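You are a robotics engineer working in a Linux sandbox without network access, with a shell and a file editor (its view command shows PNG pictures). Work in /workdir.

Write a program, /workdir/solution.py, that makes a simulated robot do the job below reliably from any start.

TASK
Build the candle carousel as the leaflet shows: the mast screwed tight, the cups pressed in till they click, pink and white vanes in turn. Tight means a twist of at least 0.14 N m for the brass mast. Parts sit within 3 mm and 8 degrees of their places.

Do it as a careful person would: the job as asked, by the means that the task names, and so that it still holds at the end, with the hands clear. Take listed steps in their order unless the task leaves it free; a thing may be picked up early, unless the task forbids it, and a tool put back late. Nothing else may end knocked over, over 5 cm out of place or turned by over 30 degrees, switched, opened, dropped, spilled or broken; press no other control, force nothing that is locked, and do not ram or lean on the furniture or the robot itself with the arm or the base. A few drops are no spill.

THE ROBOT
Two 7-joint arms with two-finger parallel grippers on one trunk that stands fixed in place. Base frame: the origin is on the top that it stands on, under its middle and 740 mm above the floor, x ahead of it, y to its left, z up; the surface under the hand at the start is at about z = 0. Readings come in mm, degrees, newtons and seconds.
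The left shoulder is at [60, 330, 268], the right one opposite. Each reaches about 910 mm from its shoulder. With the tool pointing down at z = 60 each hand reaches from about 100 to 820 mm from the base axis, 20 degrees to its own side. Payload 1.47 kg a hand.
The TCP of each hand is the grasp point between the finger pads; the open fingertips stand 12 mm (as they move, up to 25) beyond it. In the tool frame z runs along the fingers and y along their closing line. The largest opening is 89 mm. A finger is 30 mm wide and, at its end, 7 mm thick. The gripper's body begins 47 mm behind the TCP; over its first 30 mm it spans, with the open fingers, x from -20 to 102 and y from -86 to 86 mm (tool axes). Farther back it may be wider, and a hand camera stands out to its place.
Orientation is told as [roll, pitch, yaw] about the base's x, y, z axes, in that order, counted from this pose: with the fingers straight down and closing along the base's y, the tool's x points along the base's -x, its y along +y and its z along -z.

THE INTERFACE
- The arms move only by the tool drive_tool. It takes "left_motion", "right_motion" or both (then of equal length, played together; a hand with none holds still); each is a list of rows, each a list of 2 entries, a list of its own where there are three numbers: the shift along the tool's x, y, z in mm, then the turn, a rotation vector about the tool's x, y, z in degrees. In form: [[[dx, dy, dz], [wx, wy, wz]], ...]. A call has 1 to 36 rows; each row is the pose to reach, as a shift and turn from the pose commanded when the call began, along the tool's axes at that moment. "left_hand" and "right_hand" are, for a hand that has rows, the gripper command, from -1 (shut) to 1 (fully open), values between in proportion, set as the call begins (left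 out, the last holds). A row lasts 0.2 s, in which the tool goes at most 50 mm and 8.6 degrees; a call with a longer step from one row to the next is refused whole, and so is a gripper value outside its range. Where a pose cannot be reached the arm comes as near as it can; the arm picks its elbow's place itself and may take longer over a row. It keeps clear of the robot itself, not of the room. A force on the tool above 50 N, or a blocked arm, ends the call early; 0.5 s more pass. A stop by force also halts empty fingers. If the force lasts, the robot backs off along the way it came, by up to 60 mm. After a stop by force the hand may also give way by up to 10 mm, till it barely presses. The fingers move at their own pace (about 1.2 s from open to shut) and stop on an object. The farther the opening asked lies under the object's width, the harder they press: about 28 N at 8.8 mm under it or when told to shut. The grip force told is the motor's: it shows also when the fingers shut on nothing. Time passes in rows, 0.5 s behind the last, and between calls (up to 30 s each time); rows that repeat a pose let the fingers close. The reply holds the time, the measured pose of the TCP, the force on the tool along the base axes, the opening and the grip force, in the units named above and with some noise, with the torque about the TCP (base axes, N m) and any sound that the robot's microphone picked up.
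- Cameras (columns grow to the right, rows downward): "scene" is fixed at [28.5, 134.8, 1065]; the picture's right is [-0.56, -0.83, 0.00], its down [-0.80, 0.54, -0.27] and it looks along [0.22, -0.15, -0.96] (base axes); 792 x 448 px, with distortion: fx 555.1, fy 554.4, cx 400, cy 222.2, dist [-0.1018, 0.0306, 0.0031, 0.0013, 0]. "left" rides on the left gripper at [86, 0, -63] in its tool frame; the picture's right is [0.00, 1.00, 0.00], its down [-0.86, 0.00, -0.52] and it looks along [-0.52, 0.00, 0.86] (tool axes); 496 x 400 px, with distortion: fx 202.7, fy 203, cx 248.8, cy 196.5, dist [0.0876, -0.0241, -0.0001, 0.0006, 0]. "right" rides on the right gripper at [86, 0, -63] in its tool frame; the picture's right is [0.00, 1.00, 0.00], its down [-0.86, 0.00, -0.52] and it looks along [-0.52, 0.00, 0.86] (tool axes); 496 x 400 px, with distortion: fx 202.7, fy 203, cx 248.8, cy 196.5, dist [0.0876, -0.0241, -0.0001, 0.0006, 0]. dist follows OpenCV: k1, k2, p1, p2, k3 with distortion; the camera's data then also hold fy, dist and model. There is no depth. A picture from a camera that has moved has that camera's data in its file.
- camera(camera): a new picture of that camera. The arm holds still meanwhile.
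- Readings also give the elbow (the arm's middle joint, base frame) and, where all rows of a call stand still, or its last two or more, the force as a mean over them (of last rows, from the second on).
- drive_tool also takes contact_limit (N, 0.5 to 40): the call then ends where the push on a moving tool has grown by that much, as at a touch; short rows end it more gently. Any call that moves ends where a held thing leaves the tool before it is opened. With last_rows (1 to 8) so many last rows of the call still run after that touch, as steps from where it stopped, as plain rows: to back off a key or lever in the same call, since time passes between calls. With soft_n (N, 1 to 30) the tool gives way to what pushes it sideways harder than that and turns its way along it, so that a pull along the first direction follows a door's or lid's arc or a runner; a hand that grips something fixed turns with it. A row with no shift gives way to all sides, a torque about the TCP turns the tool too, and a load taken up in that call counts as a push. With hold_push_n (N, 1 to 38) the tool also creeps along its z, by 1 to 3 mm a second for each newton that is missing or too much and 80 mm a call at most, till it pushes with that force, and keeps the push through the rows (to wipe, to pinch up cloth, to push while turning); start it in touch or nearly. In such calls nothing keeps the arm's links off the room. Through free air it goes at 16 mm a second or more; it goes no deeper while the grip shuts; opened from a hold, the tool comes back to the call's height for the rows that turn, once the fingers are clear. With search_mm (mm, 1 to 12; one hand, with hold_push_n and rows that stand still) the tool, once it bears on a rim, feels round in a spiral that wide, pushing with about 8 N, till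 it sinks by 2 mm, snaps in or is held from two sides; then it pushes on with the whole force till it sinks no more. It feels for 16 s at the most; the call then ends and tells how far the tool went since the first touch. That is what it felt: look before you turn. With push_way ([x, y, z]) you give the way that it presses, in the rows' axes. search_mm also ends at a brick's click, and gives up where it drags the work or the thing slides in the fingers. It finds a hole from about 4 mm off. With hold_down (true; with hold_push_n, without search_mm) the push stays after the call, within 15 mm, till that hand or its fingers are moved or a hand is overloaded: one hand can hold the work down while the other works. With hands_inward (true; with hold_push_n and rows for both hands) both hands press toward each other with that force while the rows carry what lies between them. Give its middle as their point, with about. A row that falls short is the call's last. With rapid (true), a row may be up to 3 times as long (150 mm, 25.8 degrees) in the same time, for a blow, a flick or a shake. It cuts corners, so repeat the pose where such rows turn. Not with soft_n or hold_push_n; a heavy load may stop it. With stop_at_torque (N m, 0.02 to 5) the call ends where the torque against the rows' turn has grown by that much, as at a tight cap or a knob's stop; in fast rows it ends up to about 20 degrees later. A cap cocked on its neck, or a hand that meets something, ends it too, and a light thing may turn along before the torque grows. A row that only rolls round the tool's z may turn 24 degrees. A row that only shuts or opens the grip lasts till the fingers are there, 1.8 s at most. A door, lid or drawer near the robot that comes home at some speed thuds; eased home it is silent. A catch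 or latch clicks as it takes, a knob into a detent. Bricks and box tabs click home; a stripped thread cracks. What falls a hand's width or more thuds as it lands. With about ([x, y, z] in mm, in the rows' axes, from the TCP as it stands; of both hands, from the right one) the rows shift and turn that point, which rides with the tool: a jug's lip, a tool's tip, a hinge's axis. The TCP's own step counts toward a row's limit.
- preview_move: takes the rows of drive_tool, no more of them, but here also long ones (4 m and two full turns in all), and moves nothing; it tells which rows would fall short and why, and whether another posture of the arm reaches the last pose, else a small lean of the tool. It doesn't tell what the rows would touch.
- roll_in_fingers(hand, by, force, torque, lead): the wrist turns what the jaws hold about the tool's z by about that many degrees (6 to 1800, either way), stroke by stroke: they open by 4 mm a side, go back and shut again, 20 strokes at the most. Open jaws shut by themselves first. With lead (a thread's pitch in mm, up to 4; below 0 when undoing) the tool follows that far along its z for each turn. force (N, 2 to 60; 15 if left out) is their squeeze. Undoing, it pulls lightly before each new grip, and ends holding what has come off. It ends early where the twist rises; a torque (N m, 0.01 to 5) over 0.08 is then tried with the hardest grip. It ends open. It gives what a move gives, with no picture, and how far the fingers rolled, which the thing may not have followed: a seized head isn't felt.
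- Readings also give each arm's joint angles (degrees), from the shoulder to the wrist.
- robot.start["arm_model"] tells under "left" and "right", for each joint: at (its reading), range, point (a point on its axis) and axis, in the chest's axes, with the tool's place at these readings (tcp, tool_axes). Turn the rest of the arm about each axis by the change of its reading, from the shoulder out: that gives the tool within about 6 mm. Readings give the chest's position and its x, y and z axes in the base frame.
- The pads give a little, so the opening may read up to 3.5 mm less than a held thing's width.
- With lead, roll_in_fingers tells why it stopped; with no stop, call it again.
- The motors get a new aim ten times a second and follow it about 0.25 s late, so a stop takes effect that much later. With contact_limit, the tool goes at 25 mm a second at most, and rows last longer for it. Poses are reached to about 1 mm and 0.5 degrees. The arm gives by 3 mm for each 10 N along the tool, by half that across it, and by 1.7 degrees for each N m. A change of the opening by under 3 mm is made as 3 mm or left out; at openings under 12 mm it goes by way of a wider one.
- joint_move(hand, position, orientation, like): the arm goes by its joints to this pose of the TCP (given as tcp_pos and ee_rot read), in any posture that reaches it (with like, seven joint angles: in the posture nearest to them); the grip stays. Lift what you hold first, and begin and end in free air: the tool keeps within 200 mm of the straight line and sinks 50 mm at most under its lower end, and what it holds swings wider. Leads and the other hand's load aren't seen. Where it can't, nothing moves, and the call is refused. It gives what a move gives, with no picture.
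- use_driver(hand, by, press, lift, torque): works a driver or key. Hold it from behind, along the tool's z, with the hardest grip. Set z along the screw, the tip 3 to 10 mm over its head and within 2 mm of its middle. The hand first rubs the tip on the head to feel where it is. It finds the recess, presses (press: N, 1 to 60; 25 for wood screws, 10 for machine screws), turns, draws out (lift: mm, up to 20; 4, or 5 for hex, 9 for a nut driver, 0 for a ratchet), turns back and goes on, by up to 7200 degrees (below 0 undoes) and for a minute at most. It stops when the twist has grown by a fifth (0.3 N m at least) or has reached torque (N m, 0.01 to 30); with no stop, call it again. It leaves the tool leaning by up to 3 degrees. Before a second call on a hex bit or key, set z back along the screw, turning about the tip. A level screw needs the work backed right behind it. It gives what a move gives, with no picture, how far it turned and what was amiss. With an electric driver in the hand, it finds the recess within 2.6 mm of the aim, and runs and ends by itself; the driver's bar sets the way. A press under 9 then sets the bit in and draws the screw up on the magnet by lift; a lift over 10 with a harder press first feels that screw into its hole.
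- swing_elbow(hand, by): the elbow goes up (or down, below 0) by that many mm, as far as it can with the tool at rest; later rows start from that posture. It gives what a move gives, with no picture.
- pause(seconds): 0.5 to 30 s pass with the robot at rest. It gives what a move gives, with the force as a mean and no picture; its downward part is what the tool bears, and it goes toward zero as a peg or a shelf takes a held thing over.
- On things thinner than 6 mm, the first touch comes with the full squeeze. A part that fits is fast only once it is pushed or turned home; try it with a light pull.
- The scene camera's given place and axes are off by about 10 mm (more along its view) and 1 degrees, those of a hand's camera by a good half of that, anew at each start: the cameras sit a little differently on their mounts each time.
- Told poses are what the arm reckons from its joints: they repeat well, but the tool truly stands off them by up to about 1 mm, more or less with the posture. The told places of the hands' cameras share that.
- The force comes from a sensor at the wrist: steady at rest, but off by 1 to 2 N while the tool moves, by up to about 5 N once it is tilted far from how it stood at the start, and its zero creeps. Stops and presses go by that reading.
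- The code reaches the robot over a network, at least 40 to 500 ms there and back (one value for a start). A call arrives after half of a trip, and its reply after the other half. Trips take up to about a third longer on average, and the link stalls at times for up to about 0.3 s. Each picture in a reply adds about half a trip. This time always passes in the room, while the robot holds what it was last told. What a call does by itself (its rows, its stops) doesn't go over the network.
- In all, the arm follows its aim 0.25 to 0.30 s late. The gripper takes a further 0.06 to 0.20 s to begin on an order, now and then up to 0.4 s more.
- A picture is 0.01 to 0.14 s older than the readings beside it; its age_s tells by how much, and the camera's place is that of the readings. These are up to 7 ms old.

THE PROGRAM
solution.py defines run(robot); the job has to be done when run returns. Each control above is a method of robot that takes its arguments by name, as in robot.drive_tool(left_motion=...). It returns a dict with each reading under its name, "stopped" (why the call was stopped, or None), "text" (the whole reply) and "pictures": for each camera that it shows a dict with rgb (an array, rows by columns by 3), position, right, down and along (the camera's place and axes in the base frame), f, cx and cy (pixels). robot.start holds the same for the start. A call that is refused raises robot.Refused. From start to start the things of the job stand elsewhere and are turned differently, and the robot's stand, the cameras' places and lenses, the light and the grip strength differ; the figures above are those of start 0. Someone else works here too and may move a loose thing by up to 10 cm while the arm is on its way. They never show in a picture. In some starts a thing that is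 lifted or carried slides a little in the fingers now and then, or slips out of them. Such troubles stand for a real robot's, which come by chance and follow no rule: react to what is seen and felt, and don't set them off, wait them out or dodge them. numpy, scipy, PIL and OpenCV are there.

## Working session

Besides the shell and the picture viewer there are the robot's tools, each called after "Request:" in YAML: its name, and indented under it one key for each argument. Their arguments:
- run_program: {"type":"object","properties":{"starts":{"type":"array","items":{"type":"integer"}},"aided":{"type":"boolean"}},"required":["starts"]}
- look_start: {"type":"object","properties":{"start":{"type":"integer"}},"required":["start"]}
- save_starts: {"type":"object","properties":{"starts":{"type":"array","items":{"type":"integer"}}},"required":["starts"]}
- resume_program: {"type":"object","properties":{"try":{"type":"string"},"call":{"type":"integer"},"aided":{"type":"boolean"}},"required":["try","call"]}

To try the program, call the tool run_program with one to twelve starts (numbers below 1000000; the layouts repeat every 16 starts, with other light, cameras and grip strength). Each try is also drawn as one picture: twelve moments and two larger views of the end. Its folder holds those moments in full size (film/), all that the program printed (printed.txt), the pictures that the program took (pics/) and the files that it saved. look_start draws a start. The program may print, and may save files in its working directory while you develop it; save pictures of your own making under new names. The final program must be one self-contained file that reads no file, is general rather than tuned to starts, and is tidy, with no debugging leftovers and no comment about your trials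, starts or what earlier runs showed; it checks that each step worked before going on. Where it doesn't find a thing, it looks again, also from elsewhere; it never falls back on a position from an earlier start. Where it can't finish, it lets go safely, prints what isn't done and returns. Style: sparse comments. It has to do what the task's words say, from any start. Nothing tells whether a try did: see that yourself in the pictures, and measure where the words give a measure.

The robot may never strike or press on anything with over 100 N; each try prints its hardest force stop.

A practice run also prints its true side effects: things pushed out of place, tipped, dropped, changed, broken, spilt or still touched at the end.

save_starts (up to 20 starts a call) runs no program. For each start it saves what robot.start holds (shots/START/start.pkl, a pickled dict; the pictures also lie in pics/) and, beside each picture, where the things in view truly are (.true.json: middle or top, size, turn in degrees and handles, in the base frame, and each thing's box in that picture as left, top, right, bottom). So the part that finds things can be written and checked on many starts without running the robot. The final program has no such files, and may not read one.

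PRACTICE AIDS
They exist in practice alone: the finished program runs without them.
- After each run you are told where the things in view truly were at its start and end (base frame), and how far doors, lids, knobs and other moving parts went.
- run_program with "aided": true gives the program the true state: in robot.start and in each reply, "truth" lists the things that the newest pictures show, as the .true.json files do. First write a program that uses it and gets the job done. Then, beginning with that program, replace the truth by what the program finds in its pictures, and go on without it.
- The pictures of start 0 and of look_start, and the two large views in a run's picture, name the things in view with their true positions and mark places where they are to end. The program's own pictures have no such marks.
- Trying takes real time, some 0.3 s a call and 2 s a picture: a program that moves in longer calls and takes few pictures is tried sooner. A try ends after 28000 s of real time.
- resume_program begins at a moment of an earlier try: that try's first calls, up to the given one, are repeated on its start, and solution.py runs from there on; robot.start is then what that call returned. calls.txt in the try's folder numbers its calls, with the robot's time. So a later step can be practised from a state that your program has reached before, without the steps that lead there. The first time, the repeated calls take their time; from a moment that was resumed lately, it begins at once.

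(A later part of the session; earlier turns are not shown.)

```bash
cd /workdir && cat src/60_plan.py; cat devrun.py; cat mk.sh
```

```text
# ---------------------------------------------------------------- grasps

class Grasp:
    """A tool pose in a thing's frame; with a final one the thing can be put in its place."""

    def __init__(self, point, closing, approach, width, cost, final=False, aside=0.0, family=None):
        R = frame(approach, closing)
        self.T = pose(point - R @ [aside, 0, finger_tip(width)], R)
        self.width, self.cost, self.final, self.family = width, cost, final, family or self
        self.opening = max(width + 11, 14)

    def narrowed(self):
        """The same grasp with the fingers less wide open, for tight places."""
        twin = copy.copy(self)
        twin.opening, twin.cost = max(self.width + 6, 13), self.cost + 5
        return twin


# Width, height at which the fingertips cross the axis, lean from the axis, and how far off their middle they cross it.
ROUND_GRIPS = {
    "mast": [(8, 98, 0, 0), (24, 6, 48, -2), (24, 10, 40, 6)],
    "deck": [(57.4, 5.5, 41, 10), (57.4, 5.5, 50, 11), (57.4, 9, 180, 0)],
    "cup": [(19.4, 14.3, 0, 0), (19.4, 17, 25, 8), (19.4, 18.5, 48, 9), (19.4, 20, 25, -4), (19.4, 21, 36, -9),
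            (9.4, 8, 180, 0), (9.4, 4.5, 130, -8)],
    "candle": [(13, 43, 0, 0), (13, 43, 25, 0), (13, 35, 48, -7.5), (13, 28, 132, 7.5)],
    "hub": [(16, 46, 0, 0), (16, 48, 25, 7), (16, 20, 180, 0), (16, 18, 155, -7)],
}


def round_grasps(kind):
    found = []
    for rank, (width, height, lean, aside) in enumerate(ROUND_GRIPS[kind]):
        for side in (1, -1):
            family = None
            for yaw in range(0, 360, 15 if lean < 90 else 30):
                R = rot(EZ, yaw) @ rot(EY, lean)
                cost = 4 * bool(rank) + (lean > 0 and side > 0)
                found.append(Grasp(height * EZ, side * R[:, 1], -R[:, 2], width, cost, lean < 90, -side * aside, family))
                family = found[-1].family
    return found


def lattice(*spans):
    return np.array(list(itertools.product(*(np.arange(a + 0.5, b) if b > a else [a] for a, b in spans))))


def face_grasps(normal, width, face, reaches, cost):
    """Grasps on two faces of a vane that leave the top of its block to the other hand."""
    keep_out = np.concatenate([SHAPES[VANES[0]].points, box((-16, 16), (-18, 18), (14, 70)).surface(5)])
    found = []
    for way, reach in itertools.product(range(0, 360, 18), reaches):
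        R = frame(rot(normal, way) @ np.cross(normal, EX if normal[0] == 0 else EY), normal)
        across, depth, fitting = face @ R[:, 0], face @ R[:, 2], []
        for middle in np.arange(across.min() - 11, across.max() + 11, 1.5):
            under = np.abs(across - middle) < 15
            tips = depth[under].min() + reach - 0.5
            area = (under & (depth < tips)).sum()
            point = R @ [middle, face[0] @ normal, tips]
            grasp = Grasp(point, normal, R[:, 2], width, 0)
            pts = apply(inv(grasp.T), keep_out)
            if area > 28 and all(fingers(gap)[0].distance(pts, 2).min() > 1.2 for gap in (grasp.opening, width + 3)):
                fitting.append((point, area))
        for k in {0, len(fitting) // 2, len(fitting) - 1} if fitting else ():
            point, area = fitting[k]
            found += [Grasp(point, s * normal, R[:, 2], width, cost + 100 / area, family=found[0].family if found else None) for s in (1, -1)]
    return found


@functools.lru_cache(maxsize=None)
def vane_grasps():
    found = []
    for side, (lean, tips) in itertools.product((1, -1), ((0, 13), (0, 15.5), (-18, 13.5), (18, 14), (0, 17.5), (-30, 15), (30, 16))):
        R = rot(EY, lean)
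        cost = abs(lean) / 9 + 2.5 * (side < 0) + max(tips - 15, 0) * 2
        found.append(Grasp(tips * EZ, side * EY, -R[:, 2], 12, cost, True, -side * (1.5 + 0.12 * max(lean, 0))))
    blade = apply(BLADE, lattice((22, 66), (-16, 16), (0, 0)))
    blade = blade[SHAPES[VANES[0]].distance(blade) < -0.5]
    return (found + face_grasps(EX, 12, lattice((0, 0), (-6, 6), (0, 11)), (6, 8, 10), 0)
            + face_grasps(EY, 12, lattice((-6, 6), (0, 0), (0, 11)), (7, 10), 0)
            + face_grasps(EY, 3.6, lattice((-4, 4), (0, 0), (-PEG_LENGTH, 0)), (7, 11), 1.5)
            + face_grasps(BLADE[:3, 2], 2, blade, (9, 16), 1.5))


@functools.lru_cache(maxsize=None)
def grasps(kind):
    return sorted(vane_grasps() if kind in VANES else round_grasps(kind), key=lambda g: g.cost)


# How far a part goes in past the rim, how much of that may be left when it first meets its seat, its play, the push that
# slides it over a chamfer, the push that seats it, and how far the fingers open to leave it.
Fitting = collections.namedtuple("Fitting", "entry left play coax push release")
FITTINGS = {"mast": Fitting(11, 7.4, 1.0, 6, 0, 8), "deck": Fitting(130, 10, 2.0, 5, 3, 10), "cup": Fitting(9.1, 5.4, 0.9, 10, 26, 9),
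            "candle": Fitting(13.5, 6.7, 1.3, 6, 6, 9), "hub": Fitting(24, 10, 2.0, 5, 3, 12),
            **dict.fromkeys(VANES, Fitting(14, 7, 0.8, 0, 2, 4.5))}


class Plan:
    """Ways to get one thing from where it lies into one of these poses."""

    def __init__(self, arms, thing, goals):
        self.arms, self.thing, self.goals = arms, thing, goals
        self.grasps = grasps(thing.kind)
        self.best_put = functools.lru_cache(maxsize=None)(lambda arm, g: self.put(arm, g.T, g.width))
        self.suits = functools.lru_cache(maxsize=None)(self.hands_fit)

    def picks(self, arm, among):
        solids, others, choices = arm.scenery(), arm.scenery([self.thing]), []
        for grasp in among:
            T = self.thing.T @ grasp.T
            tilt = angle_between(T[:3, 2], -EZ)
            if tilt < 66 and arm.least_slack(others, [shifted(T, h * EZ) for h in (0, 20, 45, 70)], grasp.width) > -1:
                for way in (grasp, grasp.narrowed()):
                    slack = arm.least_slack(solids, [backed(T, d) for d in (0, 14, 32, 60)], way.opening)
                    if slack > -1:
                        choices.append(Choice(way.cost + (tilt / 30) ** 2 + max(5 - slack, 0) * 0.6 + 6 * (slack < 0), T, way))
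                    if slack > 0:
                        break
        return list(itertools.islice(arm.reachable(choices, lambda T: shifted(backed(T, 60), 80 * EZ), others), 40))

    def put(self, arm, grip, width, need=-0.5):
        """The best way to put the thing in its place when it is held so."""
        fitting, choices = FITTINGS[self.thing.kind], []
        solids = arm.scenery([self.thing])
        for goal in self.goals:
            T = goal @ grip
            way = [T, backed(T, 20), backed(T, 50)] + [shifted(T, h * EZ) for h in np.arange(20, fitting.entry + 45, 25)]
            slack = arm.least_slack(solids, way, width + fitting.release)
            if slack > need:
                choices.append(Choice(max(6 - slack, 0) * 0.4, T, goal=goal))
        return next(arm.reachable(choices, lambda T: shifted(T, (fitting.entry + 60) * EZ), solids), None)

    def hands_fit(self, giver, first, second):
        """Whether the other hand can come in for the second grasp, and the giver leave the first."""
        taker = giver.partner
        for out, back in ((0, 0), (0, 25), (25, 0), (0, 60), (60, 0), (0, 110), (110, 0)):
            solids = giver.hand_solids(backed(first.T, out), first.opening if out else first.width)
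            pts, need = taker.cloud(round(second.width if out else second.opening))
            if (clearance(solids, apply(backed(second.T, back), pts), 12) < 1.6 * need + 1).any():
                return False
        return True

    def onward(self, arm, grasp, passes=2):
        """The cost of going on from this grasp, and the other hand's grasp if the thing has to be passed."""
        put = grasp.final and self.best_put(arm, grasp.family)
        if put:
            return put.cost, None
        for final in (True, False)[:passes]:
            usable = arm.partner if final else arm
            if any(self.best_put(usable, g.family) for g in self.grasps if g.final):
                for second in self.grasps:
                    if second.final == final and (not final or self.best_put(usable, second.family)) and self.suits(arm, grasp, second):
                        cost = self.onward(arm.partner, second, 1 - final)[0]
                        if cost < math.inf:
                            return cost + 6 + second.cost, second
        return math.inf, None

    def best_pick(self, shun=()):
        best = Choice(math.inf, None)
        for among in ([g for g in self.grasps if g.cost < 4], [g for g in self.grasps if g.cost >= 4]):
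            picks = [c for arm in self.arms for c in self.picks(arm, among)] if best.cost > 9 else []
            for pick in sorted(picks, key=lambda c: c.cost):
                cost = pick.cost + 5 * shun.count((pick.arm, pick.grasp.family))
                if cost + 6 * (not pick.grasp.final) < best.cost - 1 and pick.arm.can_leave(backed(pick.tool, 60), pick.posture):
                    best = min(best, pick._replace(cost=cost + min(self.onward(pick.arm, pick.grasp)[0], 30)), key=lambda c: c.cost)
        return best if best.arm else None

    def meeting(self, giver, second):
        """Where both hands can meet in the air: the giver's choice, and the taker's at a distance."""
        taker, ways = giver.partner, (giver.grip[:3, 2], second.T[:3, 2])
        between = frame(ways[0] - ways[1], ways[0] + ways[1] + 0.01 * giver.grip[:3, 0])
        poses = [pose(place, frame(heading(yaw - 90 * giver.side), -EZ) @ rot(EZ, roll) @ between.T)
                 for place in ([430, 0, 400], [370, 70, 440], [370, -70, 440]) for yaw in (0, -30, 30) for roll in (0, -35, 35, -70, 70)]
        found = []
        for arm, grip in ((giver, giver.grip), (taker, second.T)):
            solids = arm.obstacles([self.thing], [])
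            choices = [Choice(0, T @ grip, goal=k) for k, T in enumerate(poses)]
            found.append({c.goal: c for c in reversed(list(arm.reachable(choices, lambda T: backed(T, 110), solids)))})
        for k in sorted(found[0].keys() & found[1].keys(), key=lambda k: found[0][k].cost + found[1][k].cost):
            give, take = found[0][k], found[1][k]
            around = giver.obstacles([self.thing], taker.solids(take.tool, second.opening, take.posture))
            if giver.slack(around, give.tool, giver.gap, give.posture) > 0 and taker.slack(taker.obstacles([self.thing], []), take.tool, OPEN) > 10:
                return give, take
        raise Trouble("the hands find no place to meet")


# ---------------------------------------------------------------- DEV
import pickle, time, traceback, os
np.set_printoptions(suppress=True, precision=1, linewidth=250)
class Spy:
    def __init__(self, robot):
        self.robot, self.start, self.Refused, self.log = robot, robot.start, robot.Refused, []
        self.f = open('trace.txt', 'w'); self.truth = None; self.n = CFG.get('call', 0); self.pics = 0
    def note(self, *a):
        print(*a, file=self.f, flush=True)
    def __getattr__(self, name):
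        fn = getattr(self.robot, name)
        def call(**kw):
            try:
                r = fn(**kw)
            except self.Refused as e:
                self.note('#', self.n, name, 'REFUSED', e); raise
            self.n += 1
            lite = {k: v for k, v in r.items() if k not in ('text',)}
            if r.get('pictures'):
                lite['pictures'] = {h: {**p, 'rgb': None} for h, p in r['pictures'].items()}; self.pics += 1
            self.log.append((name, {k: v for k, v in kw.items() if not k.endswith('motion')}, lite))
            if name == 'camera':
                self.truth = r.get('truth'); self.note('#', self.n, 'cam', kw['camera'][0], self.pics - 1); return r
            h = [h for h in HANDS if h + '_motion' in kw or kw.get('hand') == h][0]
            opts = ' '.join('%s=%s' % (k[:7], round(v, 2)) for k, v in kw.items() if isinstance(v, (int, float)))
            extra = [l[:75] for l in r.get('text', '').split('\n') if l.strip() and not l.startswith(('left_', 'right_', 'chest', 'time_s', 'left joints', 'right joints', 'taken', 'stops so', 'hardest'))]
            self.note('#', self.n, h[0].upper(), name[:5], len(kw.get(h + '_motion', [])), opts, 't%.0f' % r['time_s'], np.array(r[h + '_tcp_pos']), np.round(r[h + '_ee_rot']).astype(int), 'F', np.array(r[h + '_wrist_force']), 'g', r[h + '_finger_gap'], *[e.replace('the force on the tool changed by', 'TOUCH')[:60] for e in extra])
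            return r
        return call

def state_of(b):
    T = b.room.things
    return dict(things=[(t.kind, t.T, t.quality, T.index(t.host) if t.host else None, t.seat) for t in T], heights=b.room.tops[..., 0].copy(), mat=b.room.mat,
                arms=[(a.eye.fix, a.eye.cast, a.mount, a.parked, a.held and T.index(a.held), a.held and [g.T is a.grasp.T for g in grasps(a.held.kind)].index(True), a.grip) for a in b.arms],
                surveys=b.surveys, rolled=b.rolled, stale=b.room.stale, tight=b.tight, now={k: v for k, v in b.link.now.items() if k not in ('pictures', 'text')})

def restore(b, S):
    T = b.room.things = [Thing(k[0], pose(k[1][:3, 3], Rotation.from_matrix(k[1][:3, :3]).as_matrix())) for k in S['things']]
    for t, k in zip(T, S['things']): t.quality, t.host, t.seat = k[2], None if k[3] is None else T[k[3]], k[4]
    b.room.tops = np.stack([cv2.dilate(S['heights'], disc(r)) for r in Room.SPREADS], -1); b.room.mat = S['mat']
    for a, k in zip(b.arms, S['arms']):
        a.eye.fix, a.eye.cast, a.mount, a.parked = k[:4]; a.body = hand_body(a.mount); a.cloud.cache_clear()
        if k[4]: a.held = T[k[4]]; a.grasp = grasps(a.held.kind)[k[5]]; a.grip = k[6]
    b.surveys, b.room.stale, b.tight = S['surveys'], S['stale'], S['tight']; b.rolled = S.get('rolled', 0)

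def describe(x):
    if isinstance(x, Thing): return '%s@%s t%.0f y%.0f q%.2f' % (x.kind, x.centre, angle_between(x.T[:3, 2], EZ), bearing(x.T[:3, 0]), x.quality)
    if isinstance(x, Arm): return x.hand
    if isinstance(x, Grasp): return 'grasp(w%g z%s y%s)' % (x.width, np.round(x.T[:3, 2], 1), np.round(x.T[:3, 1], 1))
    if isinstance(x, Choice): return 'choice(%.1f %s %s tilt%.0f q%s)' % (x.cost, describe(x.arm), describe(x.grasp), angle_between(x.tool[:3, 2], -EZ), np.round(x.posture).astype(int))
    if isinstance(x, (str, bool, np.bool_)): return str(x)
    return ''

def watch(spy):
    states = {}
    def near_truth(t):
        c = [u for u in spy.truth or [] if t.kind.split()[-1] in u['name'].split()[-1] and norm(np.array(u['centre']) - t.centre) < 25]
        if not c: return ''
        u = min(c, key=lambda u: norm(np.array(u['centre']) - t.centre))
        return 'TRUE %s t%d y%d' % (np.array(u['centre']) - t.centre, u['tilt'], u['yaw'])
    def wrap_method(cls, name):
        fn = getattr(cls, name)
        def inner(self, *a, **k):
            if name in ('step', 'put', 'pass_over') and cls is Builder:
                states[spy.n] = state_of(self)
            if name == 'step':
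                spy.note('==== step at call', spy.n, self.steps_left()[0][0], 'cpu %.0f' % time.process_time())
                if CFG.get('until') and self.steps_left()[0][0].endswith(CFG['until']): raise KeyboardInterrupt
                CFG['steps'] = CFG.get('steps', 999) - 1
                if CFG['steps'] < 0 or spy.n > CFG.get('cap', 1900): raise KeyboardInterrupt
            quiet = name in ('track', 'study_grip', 'best_pick', 'seated', 'step')
            if not quiet: spy.note('>>', name, *[describe(x) for x in a])
            g0 = a[0].grip if name == 'study_grip' else None
            try:
                r = fn(self, *a, **k)
            except Trouble as e:
                if not getattr(e, 'told', 0): spy.note('!! TROUBLE in', name, e); e.told = 1
                raise
            if name == 'track': spy.note('   ' + name, describe(a[0]), r, near_truth(a[0]))
            if name == 'study_grip':
                D = inv(a[0].grasp.T) @ a[0].grip
                spy.note('   grip', D[:3, 3], rotvec(D[:3, :3]), 'chg %.1f/%.1f' % apart(g0, a[0].grip), 'q%.2f' % support(a[0].held, [a[1]]), near_truth(a[0].held))
            if name == 'best_pick': spy.note('   best_pick', describe(self.thing), describe(r) if r else None)
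            if name == 'survey':
                spy.note('   found', ' '.join('%s:%.2f' % (t.kind[:4], t.quality) for t in self.room.things)); states[spy.n] = state_of(self)
                if CFG.get('survey_only'): raise KeyboardInterrupt
            return r
        setattr(cls, name, inner)
    for name in ('step', 'survey', 'track', 'study_grip', 'take', 'pass_over', 'put', 'reach_mast', 'twist', 'tighten', 'recover', 'lay_down', 'run_down', 'review'):
        if hasattr(Builder, name): wrap_method(Builder, name)
    wrap_method(Plan, 'best_pick')
    ins, snk = Builder.insert, Builder.sink
    def insert(self, arm, host, seat):
        self._g = lambda: levelled(host.T @ seat); return ins(self, arm, host, seat)
    def sink(self, arm, level):
        tip = arm.held.shape.low[2] * EZ; a = apply(inv(self._g()) @ arm.aim @ inv(arm.grip), tip)
        r = snk(self, arm, level); off = inv(self._g()) @ arm.held.T
        spy.note('   sink', arm.held.kind, 'aim', a[:2], 'at', apply(off, tip) - tip, 'IN' if r else 'miss', 'cam', np.round((inv(self._g()) @ arm.tool)[:2, 0])); return r
    Builder.insert, Builder.sink = insert, sink
    global in_place
    plain = in_place
    def in_place(kind, off):
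        if norm(off[:3, 3]) < 6: spy.note('   in_place', kind, off[:3, 3], rotvec(off[:3, :3]), plain(kind, off))
        return plain(kind, off)
    return states

def run(robot):
    spy = Spy(robot); states = watch(spy)
    if 'try' in CFG: spy.start = pickle.load(open('/workdir/runs/%s/log.pkl' % CFG['try'], 'rb'))['start']
    b = Builder(spy)
    b.link.now = robot.start
    for a in b.arms: a.aim = a.tool
    try:
        if 'try' in CFG:
            restore(b, pickle.load(open('/workdir/runs/%s/states.pkl' % CFG['try'], 'rb'))[CFG['call']])
            b.rise = lambda: None
        exec(open('/workdir/' + CFG['exp']).read(), {**globals(), 'b': b, 'spy': spy}) if 'exp' in CFG else b.build()
    except KeyboardInterrupt:
        pass
    except Exception:
        spy.note(traceback.format_exc()); print(traceback.format_exc()[-500:])
    finally:
        states['end'] = state_of(b)
        start = {**spy.start, 'pictures': {h: p for h, p in spy.start['pictures'].items() if h != 'scene'}}
        pickle.dump({'start': start, 'log': spy.log, 'first': CFG.get('call', 0)}, open('log.pkl', 'wb')); pickle.dump(states, open('states.pkl', 'wb'))
        print('calls', spy.n, 'pics', spy.pics, 'cpu %.0f' % time.process_time(), 'left', len(b.steps_left()))
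#!/bin/bash
# ./mk.sh            -> clean program;  ./mk.sh "{cfg}" -> dev build
cd /workdir
if [ -z "$1" ]; then cat src/*.py > solution.py; else (cat src/*.py; echo "CFG = $1"; cat devrun.py) > solution.py; fi
python -c "import ast;ast.parse(open('solution.py').read())"
```

```bash
cd /workdir && cat src/70_build.py
```

```text
# ---------------------------------------------------------------- building

OFFSETS = np.stack(np.meshgrid(*[np.arange(-6, 6.1, 0.25)] * 2, [0.0], indexing="ij"), -1)[:, :, 0]
PATIENCE = 7
ORDER = ("mast", "deck", "cup", "candle", "hub")
THREAD = 1150  # the mast turns by more than this on its way down


def in_place(kind, off):
    """Whether a part that is this far off its seat counts as seated."""
    turn = apart(off, pose())[1] if kind in VANES else angle_between(off[:3, 2], EZ)
    return norm(off[:2, 3]) < 3 and abs(off[2, 3]) < {"mast": 6, "candle": 4.5}.get(kind, 3) and turn < 9


class Builder:
    def __init__(self, robot):
        self.link, self.room = Link(robot), Room()
        self.arms = [Arm(self.link, self.room, hand) for hand in HANDS]
        self.arms[0].partner, self.arms[1].partner = self.arms[::-1]
        self.surveys, self.rolled, self.shun = 0, 0, []
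        self.tight = self.reviewed = False

    # ---- knowing where things are

    def only(self, kind):
        things = self.room.of_kind(kind)
        if not things:
            self.room.stale = True
            raise Trouble(f"the {kind} is not found")
        return things[0]

    def nearest_arm(self, point):
        return min(self.arms, key=lambda arm: abs(norm((point - arm.chain.shoulder)[:2]) - 330))

    def survey(self):
        """Looks over the whole table and finds all that is not yet mounted."""
        room, views = self.room, []
        for arm in self.arms:
            arm.partner.park()
            arm.set_gap(OPEN)
            for T in arm.lookouts(self.surveys):
                with contextlib.suppress(Trouble):
                    arm.travel(T)
                    views.append(arm.look())
        if not self.surveys:
            self.calibrate(views)
        room.things = [t for t in room.things if t.host or t.kind == "base"]
        self.follow(views, 2000)
        if self.surveys and room.of_kind("base"):
            self.adopt(views)
        doubtful = []
        for kind, count in COUNTS.items():
            missing = count - len(room.of_kind(kind))
            found = find(kind, views, room.things, missing) if missing else []
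            sure = [t for t in found[:missing] if t.quality > SURE + 0.08]
            room.things += sure
            doubtful += found[len(sure):][:3 * (missing - len(sure))]
        self.surveys += 1
        posts = [np.zeros(3)] + [arm.chain.shoulder for arm in self.arms]
        room.map_clutter(views, posts)
        for guess in doubtful:
            if len(room.of_kind(guess.kind)) < COUNTS[guess.kind] and not guess.shape.flat:
                close = self.nearest_arm(guess.centre).inspect(guess.centre, 3)
                thing = seek(guess.kind, close or views, guess.centre, room.things)
                if thing.quality > SURE and not any(thing.clashes(t) for t in room.things):
                    room.things.append(thing)
                    room.map_clutter(views, posts)
        room.stale = False

    def calibrate(self, views):
        """Finds how the cameras sit on the hands, from the base and the trays."""
        things = []
        for kind in FLAT:
            things += find(kind, views, things, 1)[:1]
        for reaches in ((9, 6, 4, 3), (4, 3, 2)):
            fit(things, views, STANDING, reaches=reaches, eyes=[arm.eye for arm in self.arms])
            things = [t for t in things if t.quality > SURE]

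    def adopt(self, views):
        """Counts a part as mounted if it is seen in a seat that was taken to be free; only its click tells of a cup."""
        for kind in ("mast", "deck", "candle", "hub") + VANES:
            for host, seat in self.seats(kind) if kind in ORDER or self.mounted("hub") else ():
                tries = [Thing(kind, host.T @ seat @ pose(R=rot(EZ, turn))) for turn in range(0, SHAPES[kind].period % 360 or 1, 15)]
                thing = max(tries, key=lambda t: self.sighting(t, views))
                if self.sighting(thing, views) > SURE - 0.08:
                    thing.host, thing.seat = host, inv(host.T) @ thing.T
                    self.room.things.append(thing)

    def refit(self, thing, views):
        seen = Thing(thing.kind, thing.T)
        settle(seen, best_views(views, thing.centre), [t for t in self.room.things if t is not thing])
        return seen

    def sighting(self, thing, views):
        """How well a part is seen where it is taken to sit; 0 if it is seen off that place."""
        seen = self.refit(thing, views)
        return seen.quality * in_place(thing.kind, inv(thing.T) @ seen.T)

    def track(self, thing, views, within=0):
        """Finds a thing again, with all that it carries; tells whether it was found."""
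        others, carried = [t for t in self.room.things if t is not thing], self.room.carried_by(thing)
        close, period = best_views(views, thing.centre) or views, thing.shape.period or 360
        loose = FREE if thing.host is None else HANGING if thing.kind == "hub" else STANDING
        marked = thing.kind in ("base", "hub") and sum(t.kind in VANES + ("cup",) for t in carried) < len(thing.shape.marks)
        tries = [Thing(thing.kind, thing.T @ pose(R=rot(EZ, turn))) for turn in (range(0, period, 15) if marked else [0])]
        for trial in tries:
            settle(trial, close, others, (9, 5, 3, 2), loose)
        best = max(tries, key=lambda t: t.quality + 0.02 * (t is tries[0]))
        if best.quality < SURE and within:
            found = find(thing.kind, views, [t for t in others if t.host is None], 1, thing.centre, within)
            best = max([best] + found, key=lambda t: t.quality)
        if best.quality < SURE - (0.2 if thing.kind == "hub" and carried else 0.1):
            return False
        close = best_views(views, best.centre)
        if thing.kind in ("base", "hub") and not marked and (within or norm(best.centre - thing.centre) > 4):
            period = 4

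        def mismatch(T):
            wrong = [misfit(Thing(t.kind, T @ inv(thing.T) @ t.T), close) for t in carried if t.kind not in ("mast", "deck", "hub")]
            return sum(wrong) + apart(T, thing.T)[1] / 400
        self.room.move(thing, min((best.T @ pose(R=rot(EZ, turn)) for turn in range(0, 360, period)), key=mismatch))
        thing.quality = best.quality
        return True

    def follow(self, views, within):
        """Finds the base again, and the hub that turns freely on it."""
        for thing in self.room.of_kind("base") + [t for t in self.room.of_kind("hub") if t.host]:
            if views:
                self.track(thing, views, within * (thing.host is None))

    def study_grip(self, arm, view, felt=False):
        """Sees how far the load has slid down between the pads, or sideways if its height has been felt."""
        thing, closing = arm.held, arm.tool[:3, 1]
        down = unit(closing * closing[2] - EZ + 0.01 * arm.tool[:3, 2])
        axes = frame(np.cross(down, closing) if felt else down, closing)
        slide, swivel = (FIXED, FIXED, 4, FIXED, FIXED, FIXED), (3, FIXED, 3, FIXED, 5, FIXED)
        best = max(0.2, support(thing, [view]) - 0.03)
        for starts, loose in (([0], slide), ([-6, 6, 12, 18, 24, 30], slide), ([0] * (thing.kind not in ("cup", "candle")), swivel)):
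            trials = [Thing(thing.kind, shifted(thing.T, start * axes[:, 2])) for start in starts]
            for trial in trials:
                fit([trial], [view], loose, axes, reaches=(7, 4, 2.5, 2))
            for trial in sorted(trials, key=lambda t: t.quality)[-1:]:
                if trial.quality > best:
                    thing.T, best = trial.T, trial.quality
            best = max(0.35, support(thing, [view]) + 0.12)
        arm.grip = inv(thing.T) @ arm.tool

    # ---- where things belong

    def seats(self, kind):
        """The free seats for a part of this kind: the thing that has each, and the pose in its frame."""
        host = self.only("hub" if kind in VANES else "base")
        if kind in VANES:
            seats = [(host, pose(SLOT_RADIUS * heading(a) + HUB_FACE * EZ, rot(EZ, a))) for a in range(0, 360, 60)]
            for vane in self.room.carried_by(host):
                seats = [(h, s) for h, s in seats if round(apart(s, vane.seat)[1] / 60) % 2 == (vane.kind != kind)]
        elif kind == "candle":
            seats = [(cup, pose(CUP_FLOOR * EZ)) for cup in self.room.of_kind("cup") if cup.host]
        elif kind == "cup":
            seats = [(host, pose(HOLE_RADIUS * heading(a) + (BASE_TOP - CUP_STEM) * EZ)) for a in (0, 90, 180, 270)]
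        else:
            seats = [(host, pose(EZ * (BASE_TOP + {"mast": 0, "deck": BOSS_TOP, "hub": MAST_TOP - HUB_BORE}[kind])))]
        return [(h, s) for h, s in seats if not any(t.host is h and apart(s, t.seat)[0] < 5 for t in self.room.of_kind(kind))]

    def plan(self, thing):
        seats = self.seats(thing.kind)
        turns = [0] if thing.kind in VANES else range(0, 360, 15 if len(seats) == 1 else 30)
        return Plan(self.arms, thing, [levelled(h.T @ s) @ pose(R=rot(EZ, turn)) for h, s in seats for turn in turns])

    def on_top(self, thing):
        """Whether it can be lifted without another loose part."""
        others = [t for t in self.room.loose(*ROUND, *VANES) if t is not thing]
        pts = apply(thing.T, thing.shape.points)
        return all(clearance(others, pts + h * EZ, 5).min() > 0 for h in (6, 9, 12, 16, 20, 25, 30))

    # ---- taking

    def fetch(self, kinds):
        """Picks up a part of one of these kinds, the first kind if it can."""
        wanted = [k for k in kinds if self.mounted(k) < COUNTS[k]]
        things = sorted(self.room.loose(*wanted), key=lambda t: (not self.on_top(t), kinds.index(t.kind), -t.centre[2] // 5))
        for thing in things:
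            pick = self.plan(thing).best_pick(self.shun)
            if pick:
                pick.arm.set_gap(OPEN)
                views = pick.arm.inspect(thing.centre) or pick.arm.partner.inspect(thing.centre)
                self.confirm(thing, views)
                pick = self.plan(thing).best_pick(self.shun)
                if pick:
                    self.shun.append((pick.arm, pick.grasp.family))
                    self.take(thing, pick, views)
                    return pick.arm
        self.room.stale = True
        raise Trouble(f"no {kinds[0]} is found where it can be taken")

    def confirm(self, thing, views):
        before = thing.centre
        if not (views and self.track(thing, views)) or norm(thing.centre - before) > 12:
            self.room.stale = True
            raise Trouble(f"the {thing.kind} is not where it was")

    def take(self, thing, pick, views):
        arm, grasp = pick.arm, pick.grasp
        arm.partner.park()
        arm.set_gap(grasp.opening)
        arm.travel(backed(pick.tool, 60), pick.posture)
        view = arm.look()
        self.confirm(thing, [view] + views)
        if misfit(thing, [view.behind(self.room.things, thing)]) > 0.6:
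            self.room.stale = True
            raise Trouble(f"the {thing.kind} has been moved")
        goal = thing.T @ grasp.T
        self.room.stale = True
        arm.steer(backed(goal, 30), goal[:3, 2])
        if arm.move(goal, 5, contact_limit=4) and apart(arm.tool, goal)[0] > 3:
            raise Trouble(f"the fingers met something beside the {thing.kind}")
        self.close(arm, thing, grasp)
        arm.shift(25 * EZ, 5)
        arm.shift(45 * EZ, 15)
        self.room.stale = False
        self.study_grip(arm, arm.look())

    def close(self, arm, thing, grasp):
        """Shuts the fingers; the pads square the thing up and centre it."""
        arm.drive([STILL] * 3, 0)
        if not grasp.width - min(3.5, 0.6 * grasp.width) < arm.gap < grasp.width + 3:
            raise Trouble(f"the fingers did not close on the {thing.kind}")
        off = inv(thing.T @ grasp.T) @ arm.tool
        arm.held, arm.grasp = thing, grasp
        arm.grip = grasp.T @ pose(off[:3, 3] * [1, 0, 1], rot(EY, rotvec(off[:3, :3])[1]))

    def pass_over(self, giver, plan, second):
        taker, thing = giver.partner, giver.held
        give, take = plan.meeting(giver, second)
        taker.park()
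        giver.travel(give.tool, give.posture)
        self.study_grip(giver, giver.look())
        taker.set_gap(second.opening)
        taker.travel(backed(thing.T @ second.T, 110), take.posture)
        taker.move(backed(thing.T @ second.T, 50), 20)
        seen = Thing(thing.kind, thing.T)
        fit([seen], [giver.look(), taker.look()], reaches=(8, 5, 3, 2))
        if seen.quality > 0.3 and apart(seen.T, thing.T)[0] < 8:
            thing.T, giver.grip = seen.T, inv(seen.T) @ giver.tool
        goal = thing.T @ second.T
        taker.steer(backed(goal, 25), goal[:3, 2])
        if taker.move(goal, 5, contact_limit=4) and apart(taker.tool, goal)[0] > 3:
            raise Trouble("the hands touched")
        self.close(taker, thing, second)
        giver.held = None
        giver.set_gap(giver.grasp.opening)
        giver.withdraw(40, 8)
        giver.withdraw(70, 25)
        self.study_grip(taker, taker.look())
        giver.park()
        return taker

    # ---- putting

    def put(self, arm, choice):
        thing, fitting = arm.held, FITTINGS[arm.held.kind]
        host, seat = min(self.seats(thing.kind), key=lambda pair: apart(pair[0].T @ pair[1], choice.goal)[0])
        seat = seat @ pose(R=rot(EZ, bearing(choice.goal[:3, 0]) - bearing((host.T @ seat)[:3, 0])))
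        arm.partner.park()
        arm.travel(shifted(choice.tool, (fitting.entry + 45) * EZ), choice.posture)
        self.link.clicked = False
        self.insert(arm, host, seat)
        self.drive_home(arm)
        arm.held = None
        thing.T, thing.host, thing.seat = host.T @ seat, host, seat
        arm.set_gap(arm.grasp.width + fitting.release)
        if thing.kind == "mast" and arm.grasp.width == 8:
            arm.steer(shifted(thing.T @ arm.grasp.T, 4 * EZ), np.zeros(3))
            self.run_down(arm)
        arm.withdraw(20, 5)
        arm.withdraw(30, 15)
        if thing.kind != "cup":
            self.check(arm, thing)

    def insert(self, arm, host, seat):
        """Tries the likeliest spot for the hole; each miss rules that spot out."""
        thing, fitting = arm.held, FITTINGS[arm.held.kind]
        tip, spread = thing.shape.low[2] * EZ, (OFFSETS ** 2).sum(2)
        prior = np.exp(-spread / 1.6) + 0.05 * np.exp(-spread / 10)
        odds, views, felt = prior, [], False
        for attempt in range(-1, 12):
            views.append(arm.look())
            self.study_grip(arm, views[-1], felt)
            self.locate(arm, host, views)
            goal = levelled(host.T @ seat)
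            spot = OFFSETS.reshape(-1, 3)[ndimage.gaussian_filter(odds, 2.5 * fitting.play).argmax()]
            if attempt < 0:
                arm.move(goal @ pose((fitting.entry + 20) * EZ) @ arm.grip, 12, contact_limit=5)
                continue
            touched = arm.steer(goal @ pose(spot + (fitting.entry + 4) * EZ) @ arm.grip, -EZ, 4)
            if not touched and self.sink(arm, goal[2, 3]):
                return
            miss = apply(inv(goal) @ thing.T, tip) - OFFSETS
            odds = odds * (1 - 0.92 * np.exp(-((miss[..., :2] / fitting.play) ** 4).sum(2)))
            early = thing.T[2, 3] - goal[2, 3] - fitting.entry
            felt = early > 3
            if felt:
                thing.T, odds = shifted(thing.T, -early * EZ), prior
                arm.grip = inv(thing.T) @ arm.tool
            arm.shift((goal[2, 3] + fitting.entry + 18 - thing.T[2, 3]) * EZ, 4)
            views.clear()
        raise Trouble(f"the {thing.kind} does not go in")

    def sink(self, arm, level):
        """Lowers the load till it touches; tells whether it went in."""
        thing, fitting = arm.held, FITTINGS[arm.held.kind]
        for _ in range(4):
            left = thing.T[2, 3] - level
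            if 35 < left < fitting.entry - 20:
                arm.shift((20 - left) * EZ, 5, contact_limit=6)
            elif arm.shift(-min(left + 3, 32) * EZ, 1.5, contact_limit=3) or left < 29:
                left = thing.T[2, 3] - level
                if left < fitting.left or not fitting.coax:
                    break
                arm.press(fitting.coax, 4)
                if thing.T[2, 3] - level > left - 2.5:
                    break
        return thing.T[2, 3] - level < fitting.left

    def drive_home(self, arm):
        kind = arm.held.kind
        push = FITTINGS[kind].push
        if push:
            arm.press(push)
            if kind == "cup" and not self.link.clicked:
                arm.press(push + 9, 8)
            arm.ease()
            if kind == "cup" and not self.link.clicked:
                raise Trouble("the cup does not click")

    def locate(self, arm, host, views):
        """Finds the thing that has the seat in these views; else looks for it from higher up and breaks off."""
        before = host.T
        if self.track(host, views) and apart(before, host.T)[0] < 10:
            return
        arm.get_clear()
        self.follow(arm.inspect(self.only("base").centre, 3, 380), 170)
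        raise Trouble("the carousel is not where it was")

    def check(self, arm, thing):
        """Looks whether a part is in its seat, in doubt from more sides; gives the views."""
        arm.set_gap(max(arm.gap, 30))
        for count, distance, within in ((2, 190, 0), (4, 240, 170)):
            views = arm.inspect(thing.centre, count, distance)
            self.follow(views, within)
            if self.sighting(thing, views) > 0.25:
                return views
        for part in [thing] + self.room.carried_by(thing):
            part.host = None
        self.room.stale = True
        raise Trouble(f"the {thing.kind} is not seen in its place")

    def review(self):
        """A last look at all the parts that only rest in their seats."""
        base = self.only("base")
        arm = self.nearest_arm(base.centre)
        views = arm.inspect(base.centre + 100 * EZ, 3, 260)
        self.follow(views, 170)
        for thing in self.room.of_kind("candle", *VANES):
            if self.sighting(thing, views) < 0.25:
                self.check(arm, thing)
        self.reviewed = True

    def lay_down(self, arm):
        """Sets the load on a free spot of the mat; a round part is stood up if it can be."""
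        thing, room = arm.held, self.room
        arm.partner.park()
        solids, cells = arm.obstacles(), GRID[::8, ::8][room.mat[::8, ::8]]
        free = np.minimum(clearance(solids, cells, 64), room.SPREADS[(room.tops[tuple(cell_of(cells).T)][:, 1:] == 0).sum(1)])
        posts = np.minimum(clearance(room.trunk + [a.column for a in self.arms], cells, 150), 150)
        spots = cells[np.argsort(np.linalg.norm(cells - [330, 0, 0], axis=1) - 8 * free - 4 * posts)[:6]]
        turns = [tool_down(0, pitch) @ arm.grip[:3, :3].T for pitch in (0, -25, 25, -45)] + [np.eye(3)] * (thing.kind in ROUND)
        choices = []
        for spot, R, yaw in itertools.product(spots, turns, range(0, 360, 45)):
            T = pose(spot, rot(EZ, yaw) @ R) @ pose(-thing.shape.centre)
            T = shifted(T, -apply(T, thing.shape.points)[:, 2].min() * EZ)
            if arm.slack(solids, T @ arm.grip, arm.grasp.opening) > 0:
                fall = 0 if thing.kind in ROUND and T[2, 2] > 0.999 else apply(T, thing.shape.centre)[2]
                choices.append(Choice(fall / 3 + norm(spot - spots[0]) / 100, T @ arm.grip))
        choice = next(arm.reachable(choices, lambda T: shifted(T, 100 * EZ), solids), None)
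        if choice is None:
            raise Trouble(f"there is no room to lay the {thing.kind} down")
        arm.travel(shifted(choice.tool, 50 * EZ), choice.posture)
        arm.shift(-54 * EZ, 3, contact_limit=3)
        arm.held, self.room.stale = None, True
        arm.set_gap(arm.grasp.opening + 6)
        arm.withdraw(60, 10)

    # ---- the mast

    def run_down(self, arm):
        """Spins the mast down its thread with the fingertips."""
        for _ in range(7):
            reply = arm.act("roll_in_fingers", hand=arm.hand, by=1800, force=16, torque=0.05, lead=1.0)
            arm.aim, rolled = arm.tool, abs(reply["fingers rolled"])
            self.rolled += rolled
            if reply["stopped"] and (self.rolled > THREAD or rolled < 20):
                break

    def reach_mast(self, grips, opening):
        """Brings a hand round the mounted mast in one of these grips."""
        mast, choices = self.only("mast"), []
        for arm in self.arms:
            solids, found = arm.scenery(), []
            for grip in grips:
                T, turned_on = mast.T @ grip, mast.T @ pose(R=rot(EZ, -30)) @ grip
                slack = arm.least_slack(solids, [T, turned_on, backed(T, 30), backed(T, 60), backed(turned_on, 60)], opening)
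                if slack > 0:
                    found.append(Choice(max(6 - slack, 0), T, goal=inv(pose(mast.T[:3, 3])) @ T))
            choices += itertools.islice(arm.reachable(found, lambda T: backed(T, 90), solids), 1)
        if not choices:
            raise Trouble("no hand gets at the mast")
        choice = min(choices, key=lambda c: c.cost)
        arm = choice.arm
        arm.partner.park()
        arm.set_gap(opening)
        arm.travel(backed(choice.tool, 75), choice.posture)
        self.locate(arm, mast.host, [arm.look()])
        goal = pose(mast.T[:3, 3]) @ choice.goal
        arm.steer(backed(goal, 50), goal[:3, 2])
        if arm.move(goal, 5, contact_limit=5):
            raise Trouble("the fingers met the mast")
        return arm, goal

    def twist(self):
        """Takes the mast by its wide foot and turns it; tells whether the twist is there."""
        centre = np.array([-2.0, 0, 13])
        turns = [tool_down(yaw, -38) for yaw in range(0, 360, 15)]
        arm, goal = self.reach_mast([pose(25 * EZ - R @ centre, R) for R in turns], 40)
        for _ in range(6):
            arm.move(goal, 5, contact_limit=5)
            arm.drive([STILL] * 3, 0)
            if abs(arm.gap - 24) > 3:
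                raise Trouble("the fingers did not close on the foot of the mast")
            down = -arm.tool[2, :3]
            arm.press(10)
            reply = arm.drive([[[0, 0, 0], (down * a).tolist()] for a in range(1, 31)], hold_push_n=10, push_way=down.tolist(),
                              about=centre.tolist(), stop_at_torque=0.22)
            arm.ease()
            arm.set_gap(40)
            tight = "torque grew" in (reply["stopped"] or "")
            if tight:
                break
        arm.withdraw(75, 15)
        return arm, tight

    def tighten(self):
        mast = self.only("mast")
        if self.rolled < THREAD:
            arm, _ = self.reach_mast([g.T for g in grasps("mast") if g.width == 8], 24)
            self.run_down(arm)
            arm.withdraw(60, 10)
        arm, tight = self.twist()
        self.rolled = 0
        if not tight:
            raise Trouble("the mast is not tight yet")
        if self.refit(mast, self.check(arm, mast)).T[2, 3] > mast.T[2, 3] + 2.4:
            raise Trouble("the mast is not down on the base")
        self.tight = True

    # ---- the whole job

    def mount(self, *kinds):
        arm = next((a for a in self.arms if a.held), None) or self.fetch(kinds)
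        for _ in range(3):
            plan = self.plan(arm.held)
            choice = arm.grasp.final and plan.put(arm, arm.grip, arm.grasp.width, -2.5)
            if choice:
                self.put(arm, choice)
                self.shun.clear()
                return
            second = plan.onward(arm, arm.grasp)[1]
            if second is None:
                break
            arm = self.pass_over(arm, plan, second)
        kind = arm.held.kind
        self.lay_down(arm)
        raise Trouble(f"the {kind} has to be taken afresh")

    def mounted(self, kind):
        return sum(t.host is not None for t in self.room.of_kind(kind))

    def steps_left(self):
        """The leaflet's steps that are still to do, in their order."""
        steps = [(f"mount a {kind}", functools.partial(self.mount, kind))
                 for kind in ORDER for _ in range(COUNTS[kind] - self.mounted(kind))]
        if not self.tight:
            steps.insert(1 - self.mounted("mast"), ("tighten the mast", self.tighten))
        vanes = sorted((k, kind) for kind in VANES for k in range(self.mounted(kind), COUNTS[kind]))
        steps += [(f"mount a {kind}", functools.partial(self.mount, kind, *set(VANES) - {kind})) for _, kind in vanes]
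        return steps + [("look the carousel over", self.review)] * (not self.reviewed)

    def step(self):
        if self.room.stale and not any(arm.held for arm in self.arms):
            self.survey()
        if self.steps_left():
            self.steps_left()[0][1]()

    def recover(self, let_go):
        """Gets the hands away from the work, and lays a load down if told to."""
        for arm in sorted(self.arms, key=lambda arm: arm.held is not None):
            with contextlib.suppress(Trouble):
                arm.get_clear()
                if arm.held and let_go:
                    self.lay_down(arm)
        self.room.stale |= let_go

    def rise(self):
        for arm in self.arms:
            arm.move(raised(arm.tool, 380))

    def build(self):
        self.rise()
        setbacks = collections.Counter()
        while self.steps_left() and max(setbacks.values(), default=0) < PATIENCE:
            stage = len(self.steps_left())
            try:
                self.step()
            except Trouble as trouble:
                print(f"Setback: {trouble}.")
                setbacks[stage] += 1
                self.recover(let_go=setbacks[stage] % 3 == 0)
        self.recover(let_go=True)
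        for arm in self.arms:
            with contextlib.suppress(Trouble):
                arm.park()
        left = [name for name, _ in self.steps_left()]
        print("Not done: " + ", ".join(left) + "." if left else "The carousel is built.")


def run(robot):
    Builder(robot).build()
```

View /workdir/start0/pics/000_scene.png

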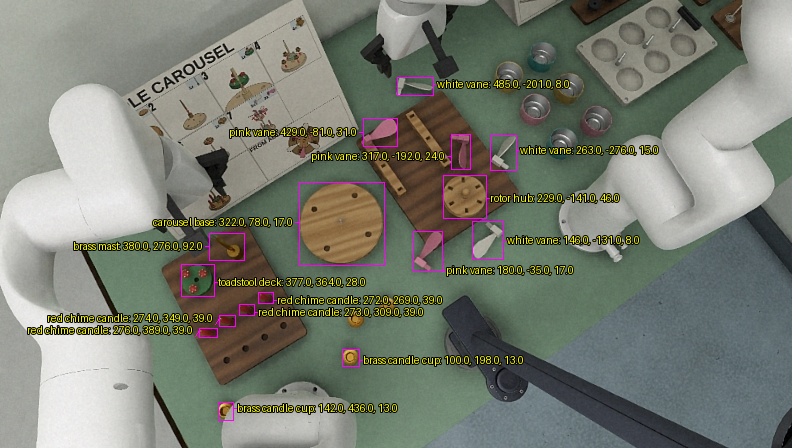

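```bash
cd /workdir && cp -r src src_039 && ls; nproc; cat ed.py tr.sh sk.sh t53.py; cat mock.py
```

```text
ba_test.py
cal.pkl
cal.py
colstat.py
dev.py
devrun.py
e1.py
ed.py
exp.py
exp_common.py
fs.py
known.pkl
mk.sh
mock.py
mont.py
moves.pkl
off.py
pics
prof.out
rect.py
runs
shapefit.py
shots
show.py
sk.sh
solution.py
src
src_037
src_039
start0
t1.py
t10.py
t11.py
t12.py
t13.py
t14.py
t15.py
t16.py
t17.py
t18.py
t19.py
t2.py
t20.py
t21.py
t22.py
t23.py
t24.py
t3.py
t30.py
t31.py
t32.py
t33.py
t34.py
t35.py
t36.py
t37.py
t4.py
t40.py
t41.py
t42.py
t43.py
t44.py
t45.py
t46.py
t47.py
t48.py
t49.py
t5.py
t50.py
t51.py
t52.py
t53.py
t54.py
t55.py
t56.py
t6.py
t7.py
t8.py
t9.py
tab.py
tr.sh
v
why.py
2
def sub(p,a,b,n=1):
    import glob
    p=glob.glob('/workdir/src/%s*'%p)[0] if len(p)==2 else p
    s=open(p).read(); assert s.count(a)>=1,(p,a); open(p,'w').write(s.replace(a,b) if n==0 else s.replace(a,b,n))
#!/bin/bash
# ./tr.sh RUN s|a|e from to [width] : s = summary, e = events only, a = all calls (between call numbers)
f=$(ls -d runs/$1*| head -1)/trace.txt
awk -v a=${3:-0} -v b=${4:-99999} '/^# /{n=$2} n>=a&&n<=b{ if ($0 ~ /^# /) print; else print n": "$0}' $f | 
case $2 in
 s) grep -v "^#" | grep -v "best_pick\|>> recover\|found";;
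 e) grep "TROUBLE\|>> take\|>> pass\|>> lay\|>> survey\|False\|Trace\|Error\|found" | sed -E 's/@\[[^]]*\]//; s/ q\[.*//; s/grasp\(//; s/ z\[.*\]\)//';;
 a) grep -v " cam \|best_pick" | sed -E 's/ drive / /; s/\((left|right) hand\)//; s/TOUCH.*/TOUCH/';;
esac | sed -E 's/  +/ /g; s/\[ /[/g; s/ \]/]/g' | cut -c1-${5:-150}
#!/bin/bash
# one line per insertion: kind, camera side, tries
for d in $(ls -d runs/$1*); do echo -n "${d#runs/}: "; grep "sink\|>> put" $d/trace.txt | grep -E "$2|>> put" | sed -E 's/[][]/ /g' | awk -v v=$3 '/>> put/{n=0;next} {o=($2=="pink"||$2=="white"); if(n++==0) printf " |%s%s(%d,%d)",substr($2,1,3),"",$(12+o),$(13+o); if(v) printf " %.1f,%.1f,%.0f%s",$(7+o),$(8+o),$(9+o),($(10+o)=="IN"?"*":""); else printf "%s",($(10+o)=="IN"?"*":".")}'; echo; done
exec(open('off.py').read())
# held-vane crops: run:call,...
ims=[]
for item in sys.argv[1].split(','):
    run,k=item.split(':'); k=int(k)
    SS,V=load(run,[k]); v=V[k]
    key=max(x for x in SS if x!='end' and x<k); T=things_of(SS[key]); a=[x for x in SS[key]['arms'] if x[4]][0]; t=T[a[4]]; t.T=v.tool@inv(a[6])
    c=apply(t.T,[0,0,0]); r=34
    im=overlay(v,[t],5,(c,r)); o=np.clip(np.round(v.project(c)-r),0,v.size-2*r).astype(int)
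    cl=cv2.resize(classes(v)[o[1]:o[1]+2*r,o[0]:o[0]+2*r],None,fx=5,fy=5,interpolation=0)
    u=np.round(v.project(apply(t.T,[[-4,0,-7],[-6,0,4]]))).astype(int); print(item,t.kind,'%.2f'%support(t,[v]),[(v.tones()-v.cast)[y,x] for x,y in u])
    ims.append(np.vstack([im,cl]))
cv2.imwrite('v/a.png',np.hstack(ims))
exec(open('off.py').read())
CFG={}
exec(open('devrun.py').read())
class Fake:
    def behind(self,*a): return self
class Mock:
    class Refused(Exception): pass
    def __init__(s,start,now):
        s.start=start; s.now={**start,**now}; s.ch={h:Chain(start,h) for h in HANDS}; s.width=24; s.t=0; s.swings=0
    def put(s,h,T,q):
        n=dict(s.now); n[h+'_tcp_pos']=T[:3,3].tolist(); n[h+'_ee_rot']=Rotation.from_matrix(T[:3,:3]@DOWN).as_euler('xyz',degrees=True).tolist(); n[h+'_joint angles']=list(q); n['stopped']=None; n['text']='snap stopped'; s.now=n
    def drive_tool(s,**k):
        h='left' if 'left_motion' in k else 'right'; A=tcp_of(s.now,h); q=np.array(s.now[h+'_joint angles'])
        rows=k[h+'_motion']; assert len(rows)<=36
        if 'stop_at_torque' in k: s.put(h,A,q); s.now['stopped']='torque grew'; return s.now
        if 'contact_limit' in k and k['contact_limit']==3 and rows[-1][0][2]>0 and 0: pass
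        P=[A@nudge(np.concatenate(r)) for r in rows]
        for a,b in zip([A]+P,P): d,w=apart(a,b); assert d<=50 and w<=8.6,(d,w)
        Q=s.ch[h].follow(q,[T for a,b in zip([A]+P,P) for T in line(a,b,14,5)])
        if Q is None: print('MOCK cannot follow',h,q.round(),P[-1][:3,3]); s.put(h,A,q); return s.now
        s.put(h,P[-1],Q[-1]); s.t+=len(rows)*.2+1
        if h+'_hand' in k: s.now[h+'_finger_gap']=s.width if k[h+'_hand']==-1 else (k[h+'_hand']+1)*44.4
        return s.now
    def joint_move(s,hand,position,orientation,like):
        s.swings+=1; s.put(hand,pose(position,Rotation.from_euler('xyz',orientation,degrees=True).as_matrix()@DOWN),like); return s.now
    def roll_in_fingers(s,**k): return {**s.now,'fingers rolled':1400,'stopped':'rose'}
    def swing_elbow(s,**k): print('MOCK elbow'); return s.now
def mocked(run,key='end'):
    L=pickle.load(open(run+'/log.pkl','rb')); SS=pickle.load(open(run+'/states.pkl','rb'))
    if key=='first': key=min(k for k in SS if k!='end' and SS[k]['things'])
    S=SS[key]; m=Mock(L['start'],S['now']); b=Builder(m); b.link.now=m.now; restore(b,S)
    for a in b.arms: a.aim=a.tool
    return m,b
exec(open('why.py').read())
if __name__=='__main__' and len(sys.argv)>1:
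    runs=[glob.glob('runs/'+r+'*')[0] for r in sys.argv[1].split(',')]
    MB=[mocked(r,'first') for r in runs]
    Arm.look=lambda s:Fake(); Builder.track=lambda *a:True; Builder.study_grip=lambda *a:None; Builder.follow=lambda *a:None; Builder.sighting=lambda *a:1; Builder.refit=lambda s,t,v:t
    misfit=lambda *a:0; fit=lambda *a,**k:None
    oc=Builder.close
    def close(s,arm,thing,g): s.link.robot.width=g.width; oc(s,arm,thing,g); s.link.robot.width=24
    Builder.close=close
    out=[]
    ot=Builder.take
    def take(s,t,p,v): out.append('%s:%s%g/t%.0f/c%.0f'%(t.kind[:3],p.arm.hand[0].upper(),p.grasp.width,angle_between(p.tool[:3,2],-EZ),p.cost)); ot(s,t,p,v)
    Builder.take=take
    op=Builder.pass_over
    def po(s,g,p,sec): out[-1]+='>%g'%sec.width; return op(s,g,p,sec)
    Builder.pass_over=po
    opu=Builder.put
    def pu(s,a,c):
        if a.held.kind in VANES: out[-1]+='(%s)'%('hub' if a.grip[0,0]<0 else 'out')
        opu(s,a,c)
    Builder.put=pu
    for r,(m,b) in zip(runs,MB):
        out.clear(); t0=time.time()
        try:
            while b.steps_left(): b.steps_left()[0][1]()
        except Trouble as e:
            out.append('TROUBLE %s [%s]'%(e,'>'.join(f.name for f in traceback.extract_tb(e.__traceback__)[1:])))
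        print(r[5:],'%.0fs sw%d'%(time.time()-t0,m.swings),' '.join(out),flush=True)
```

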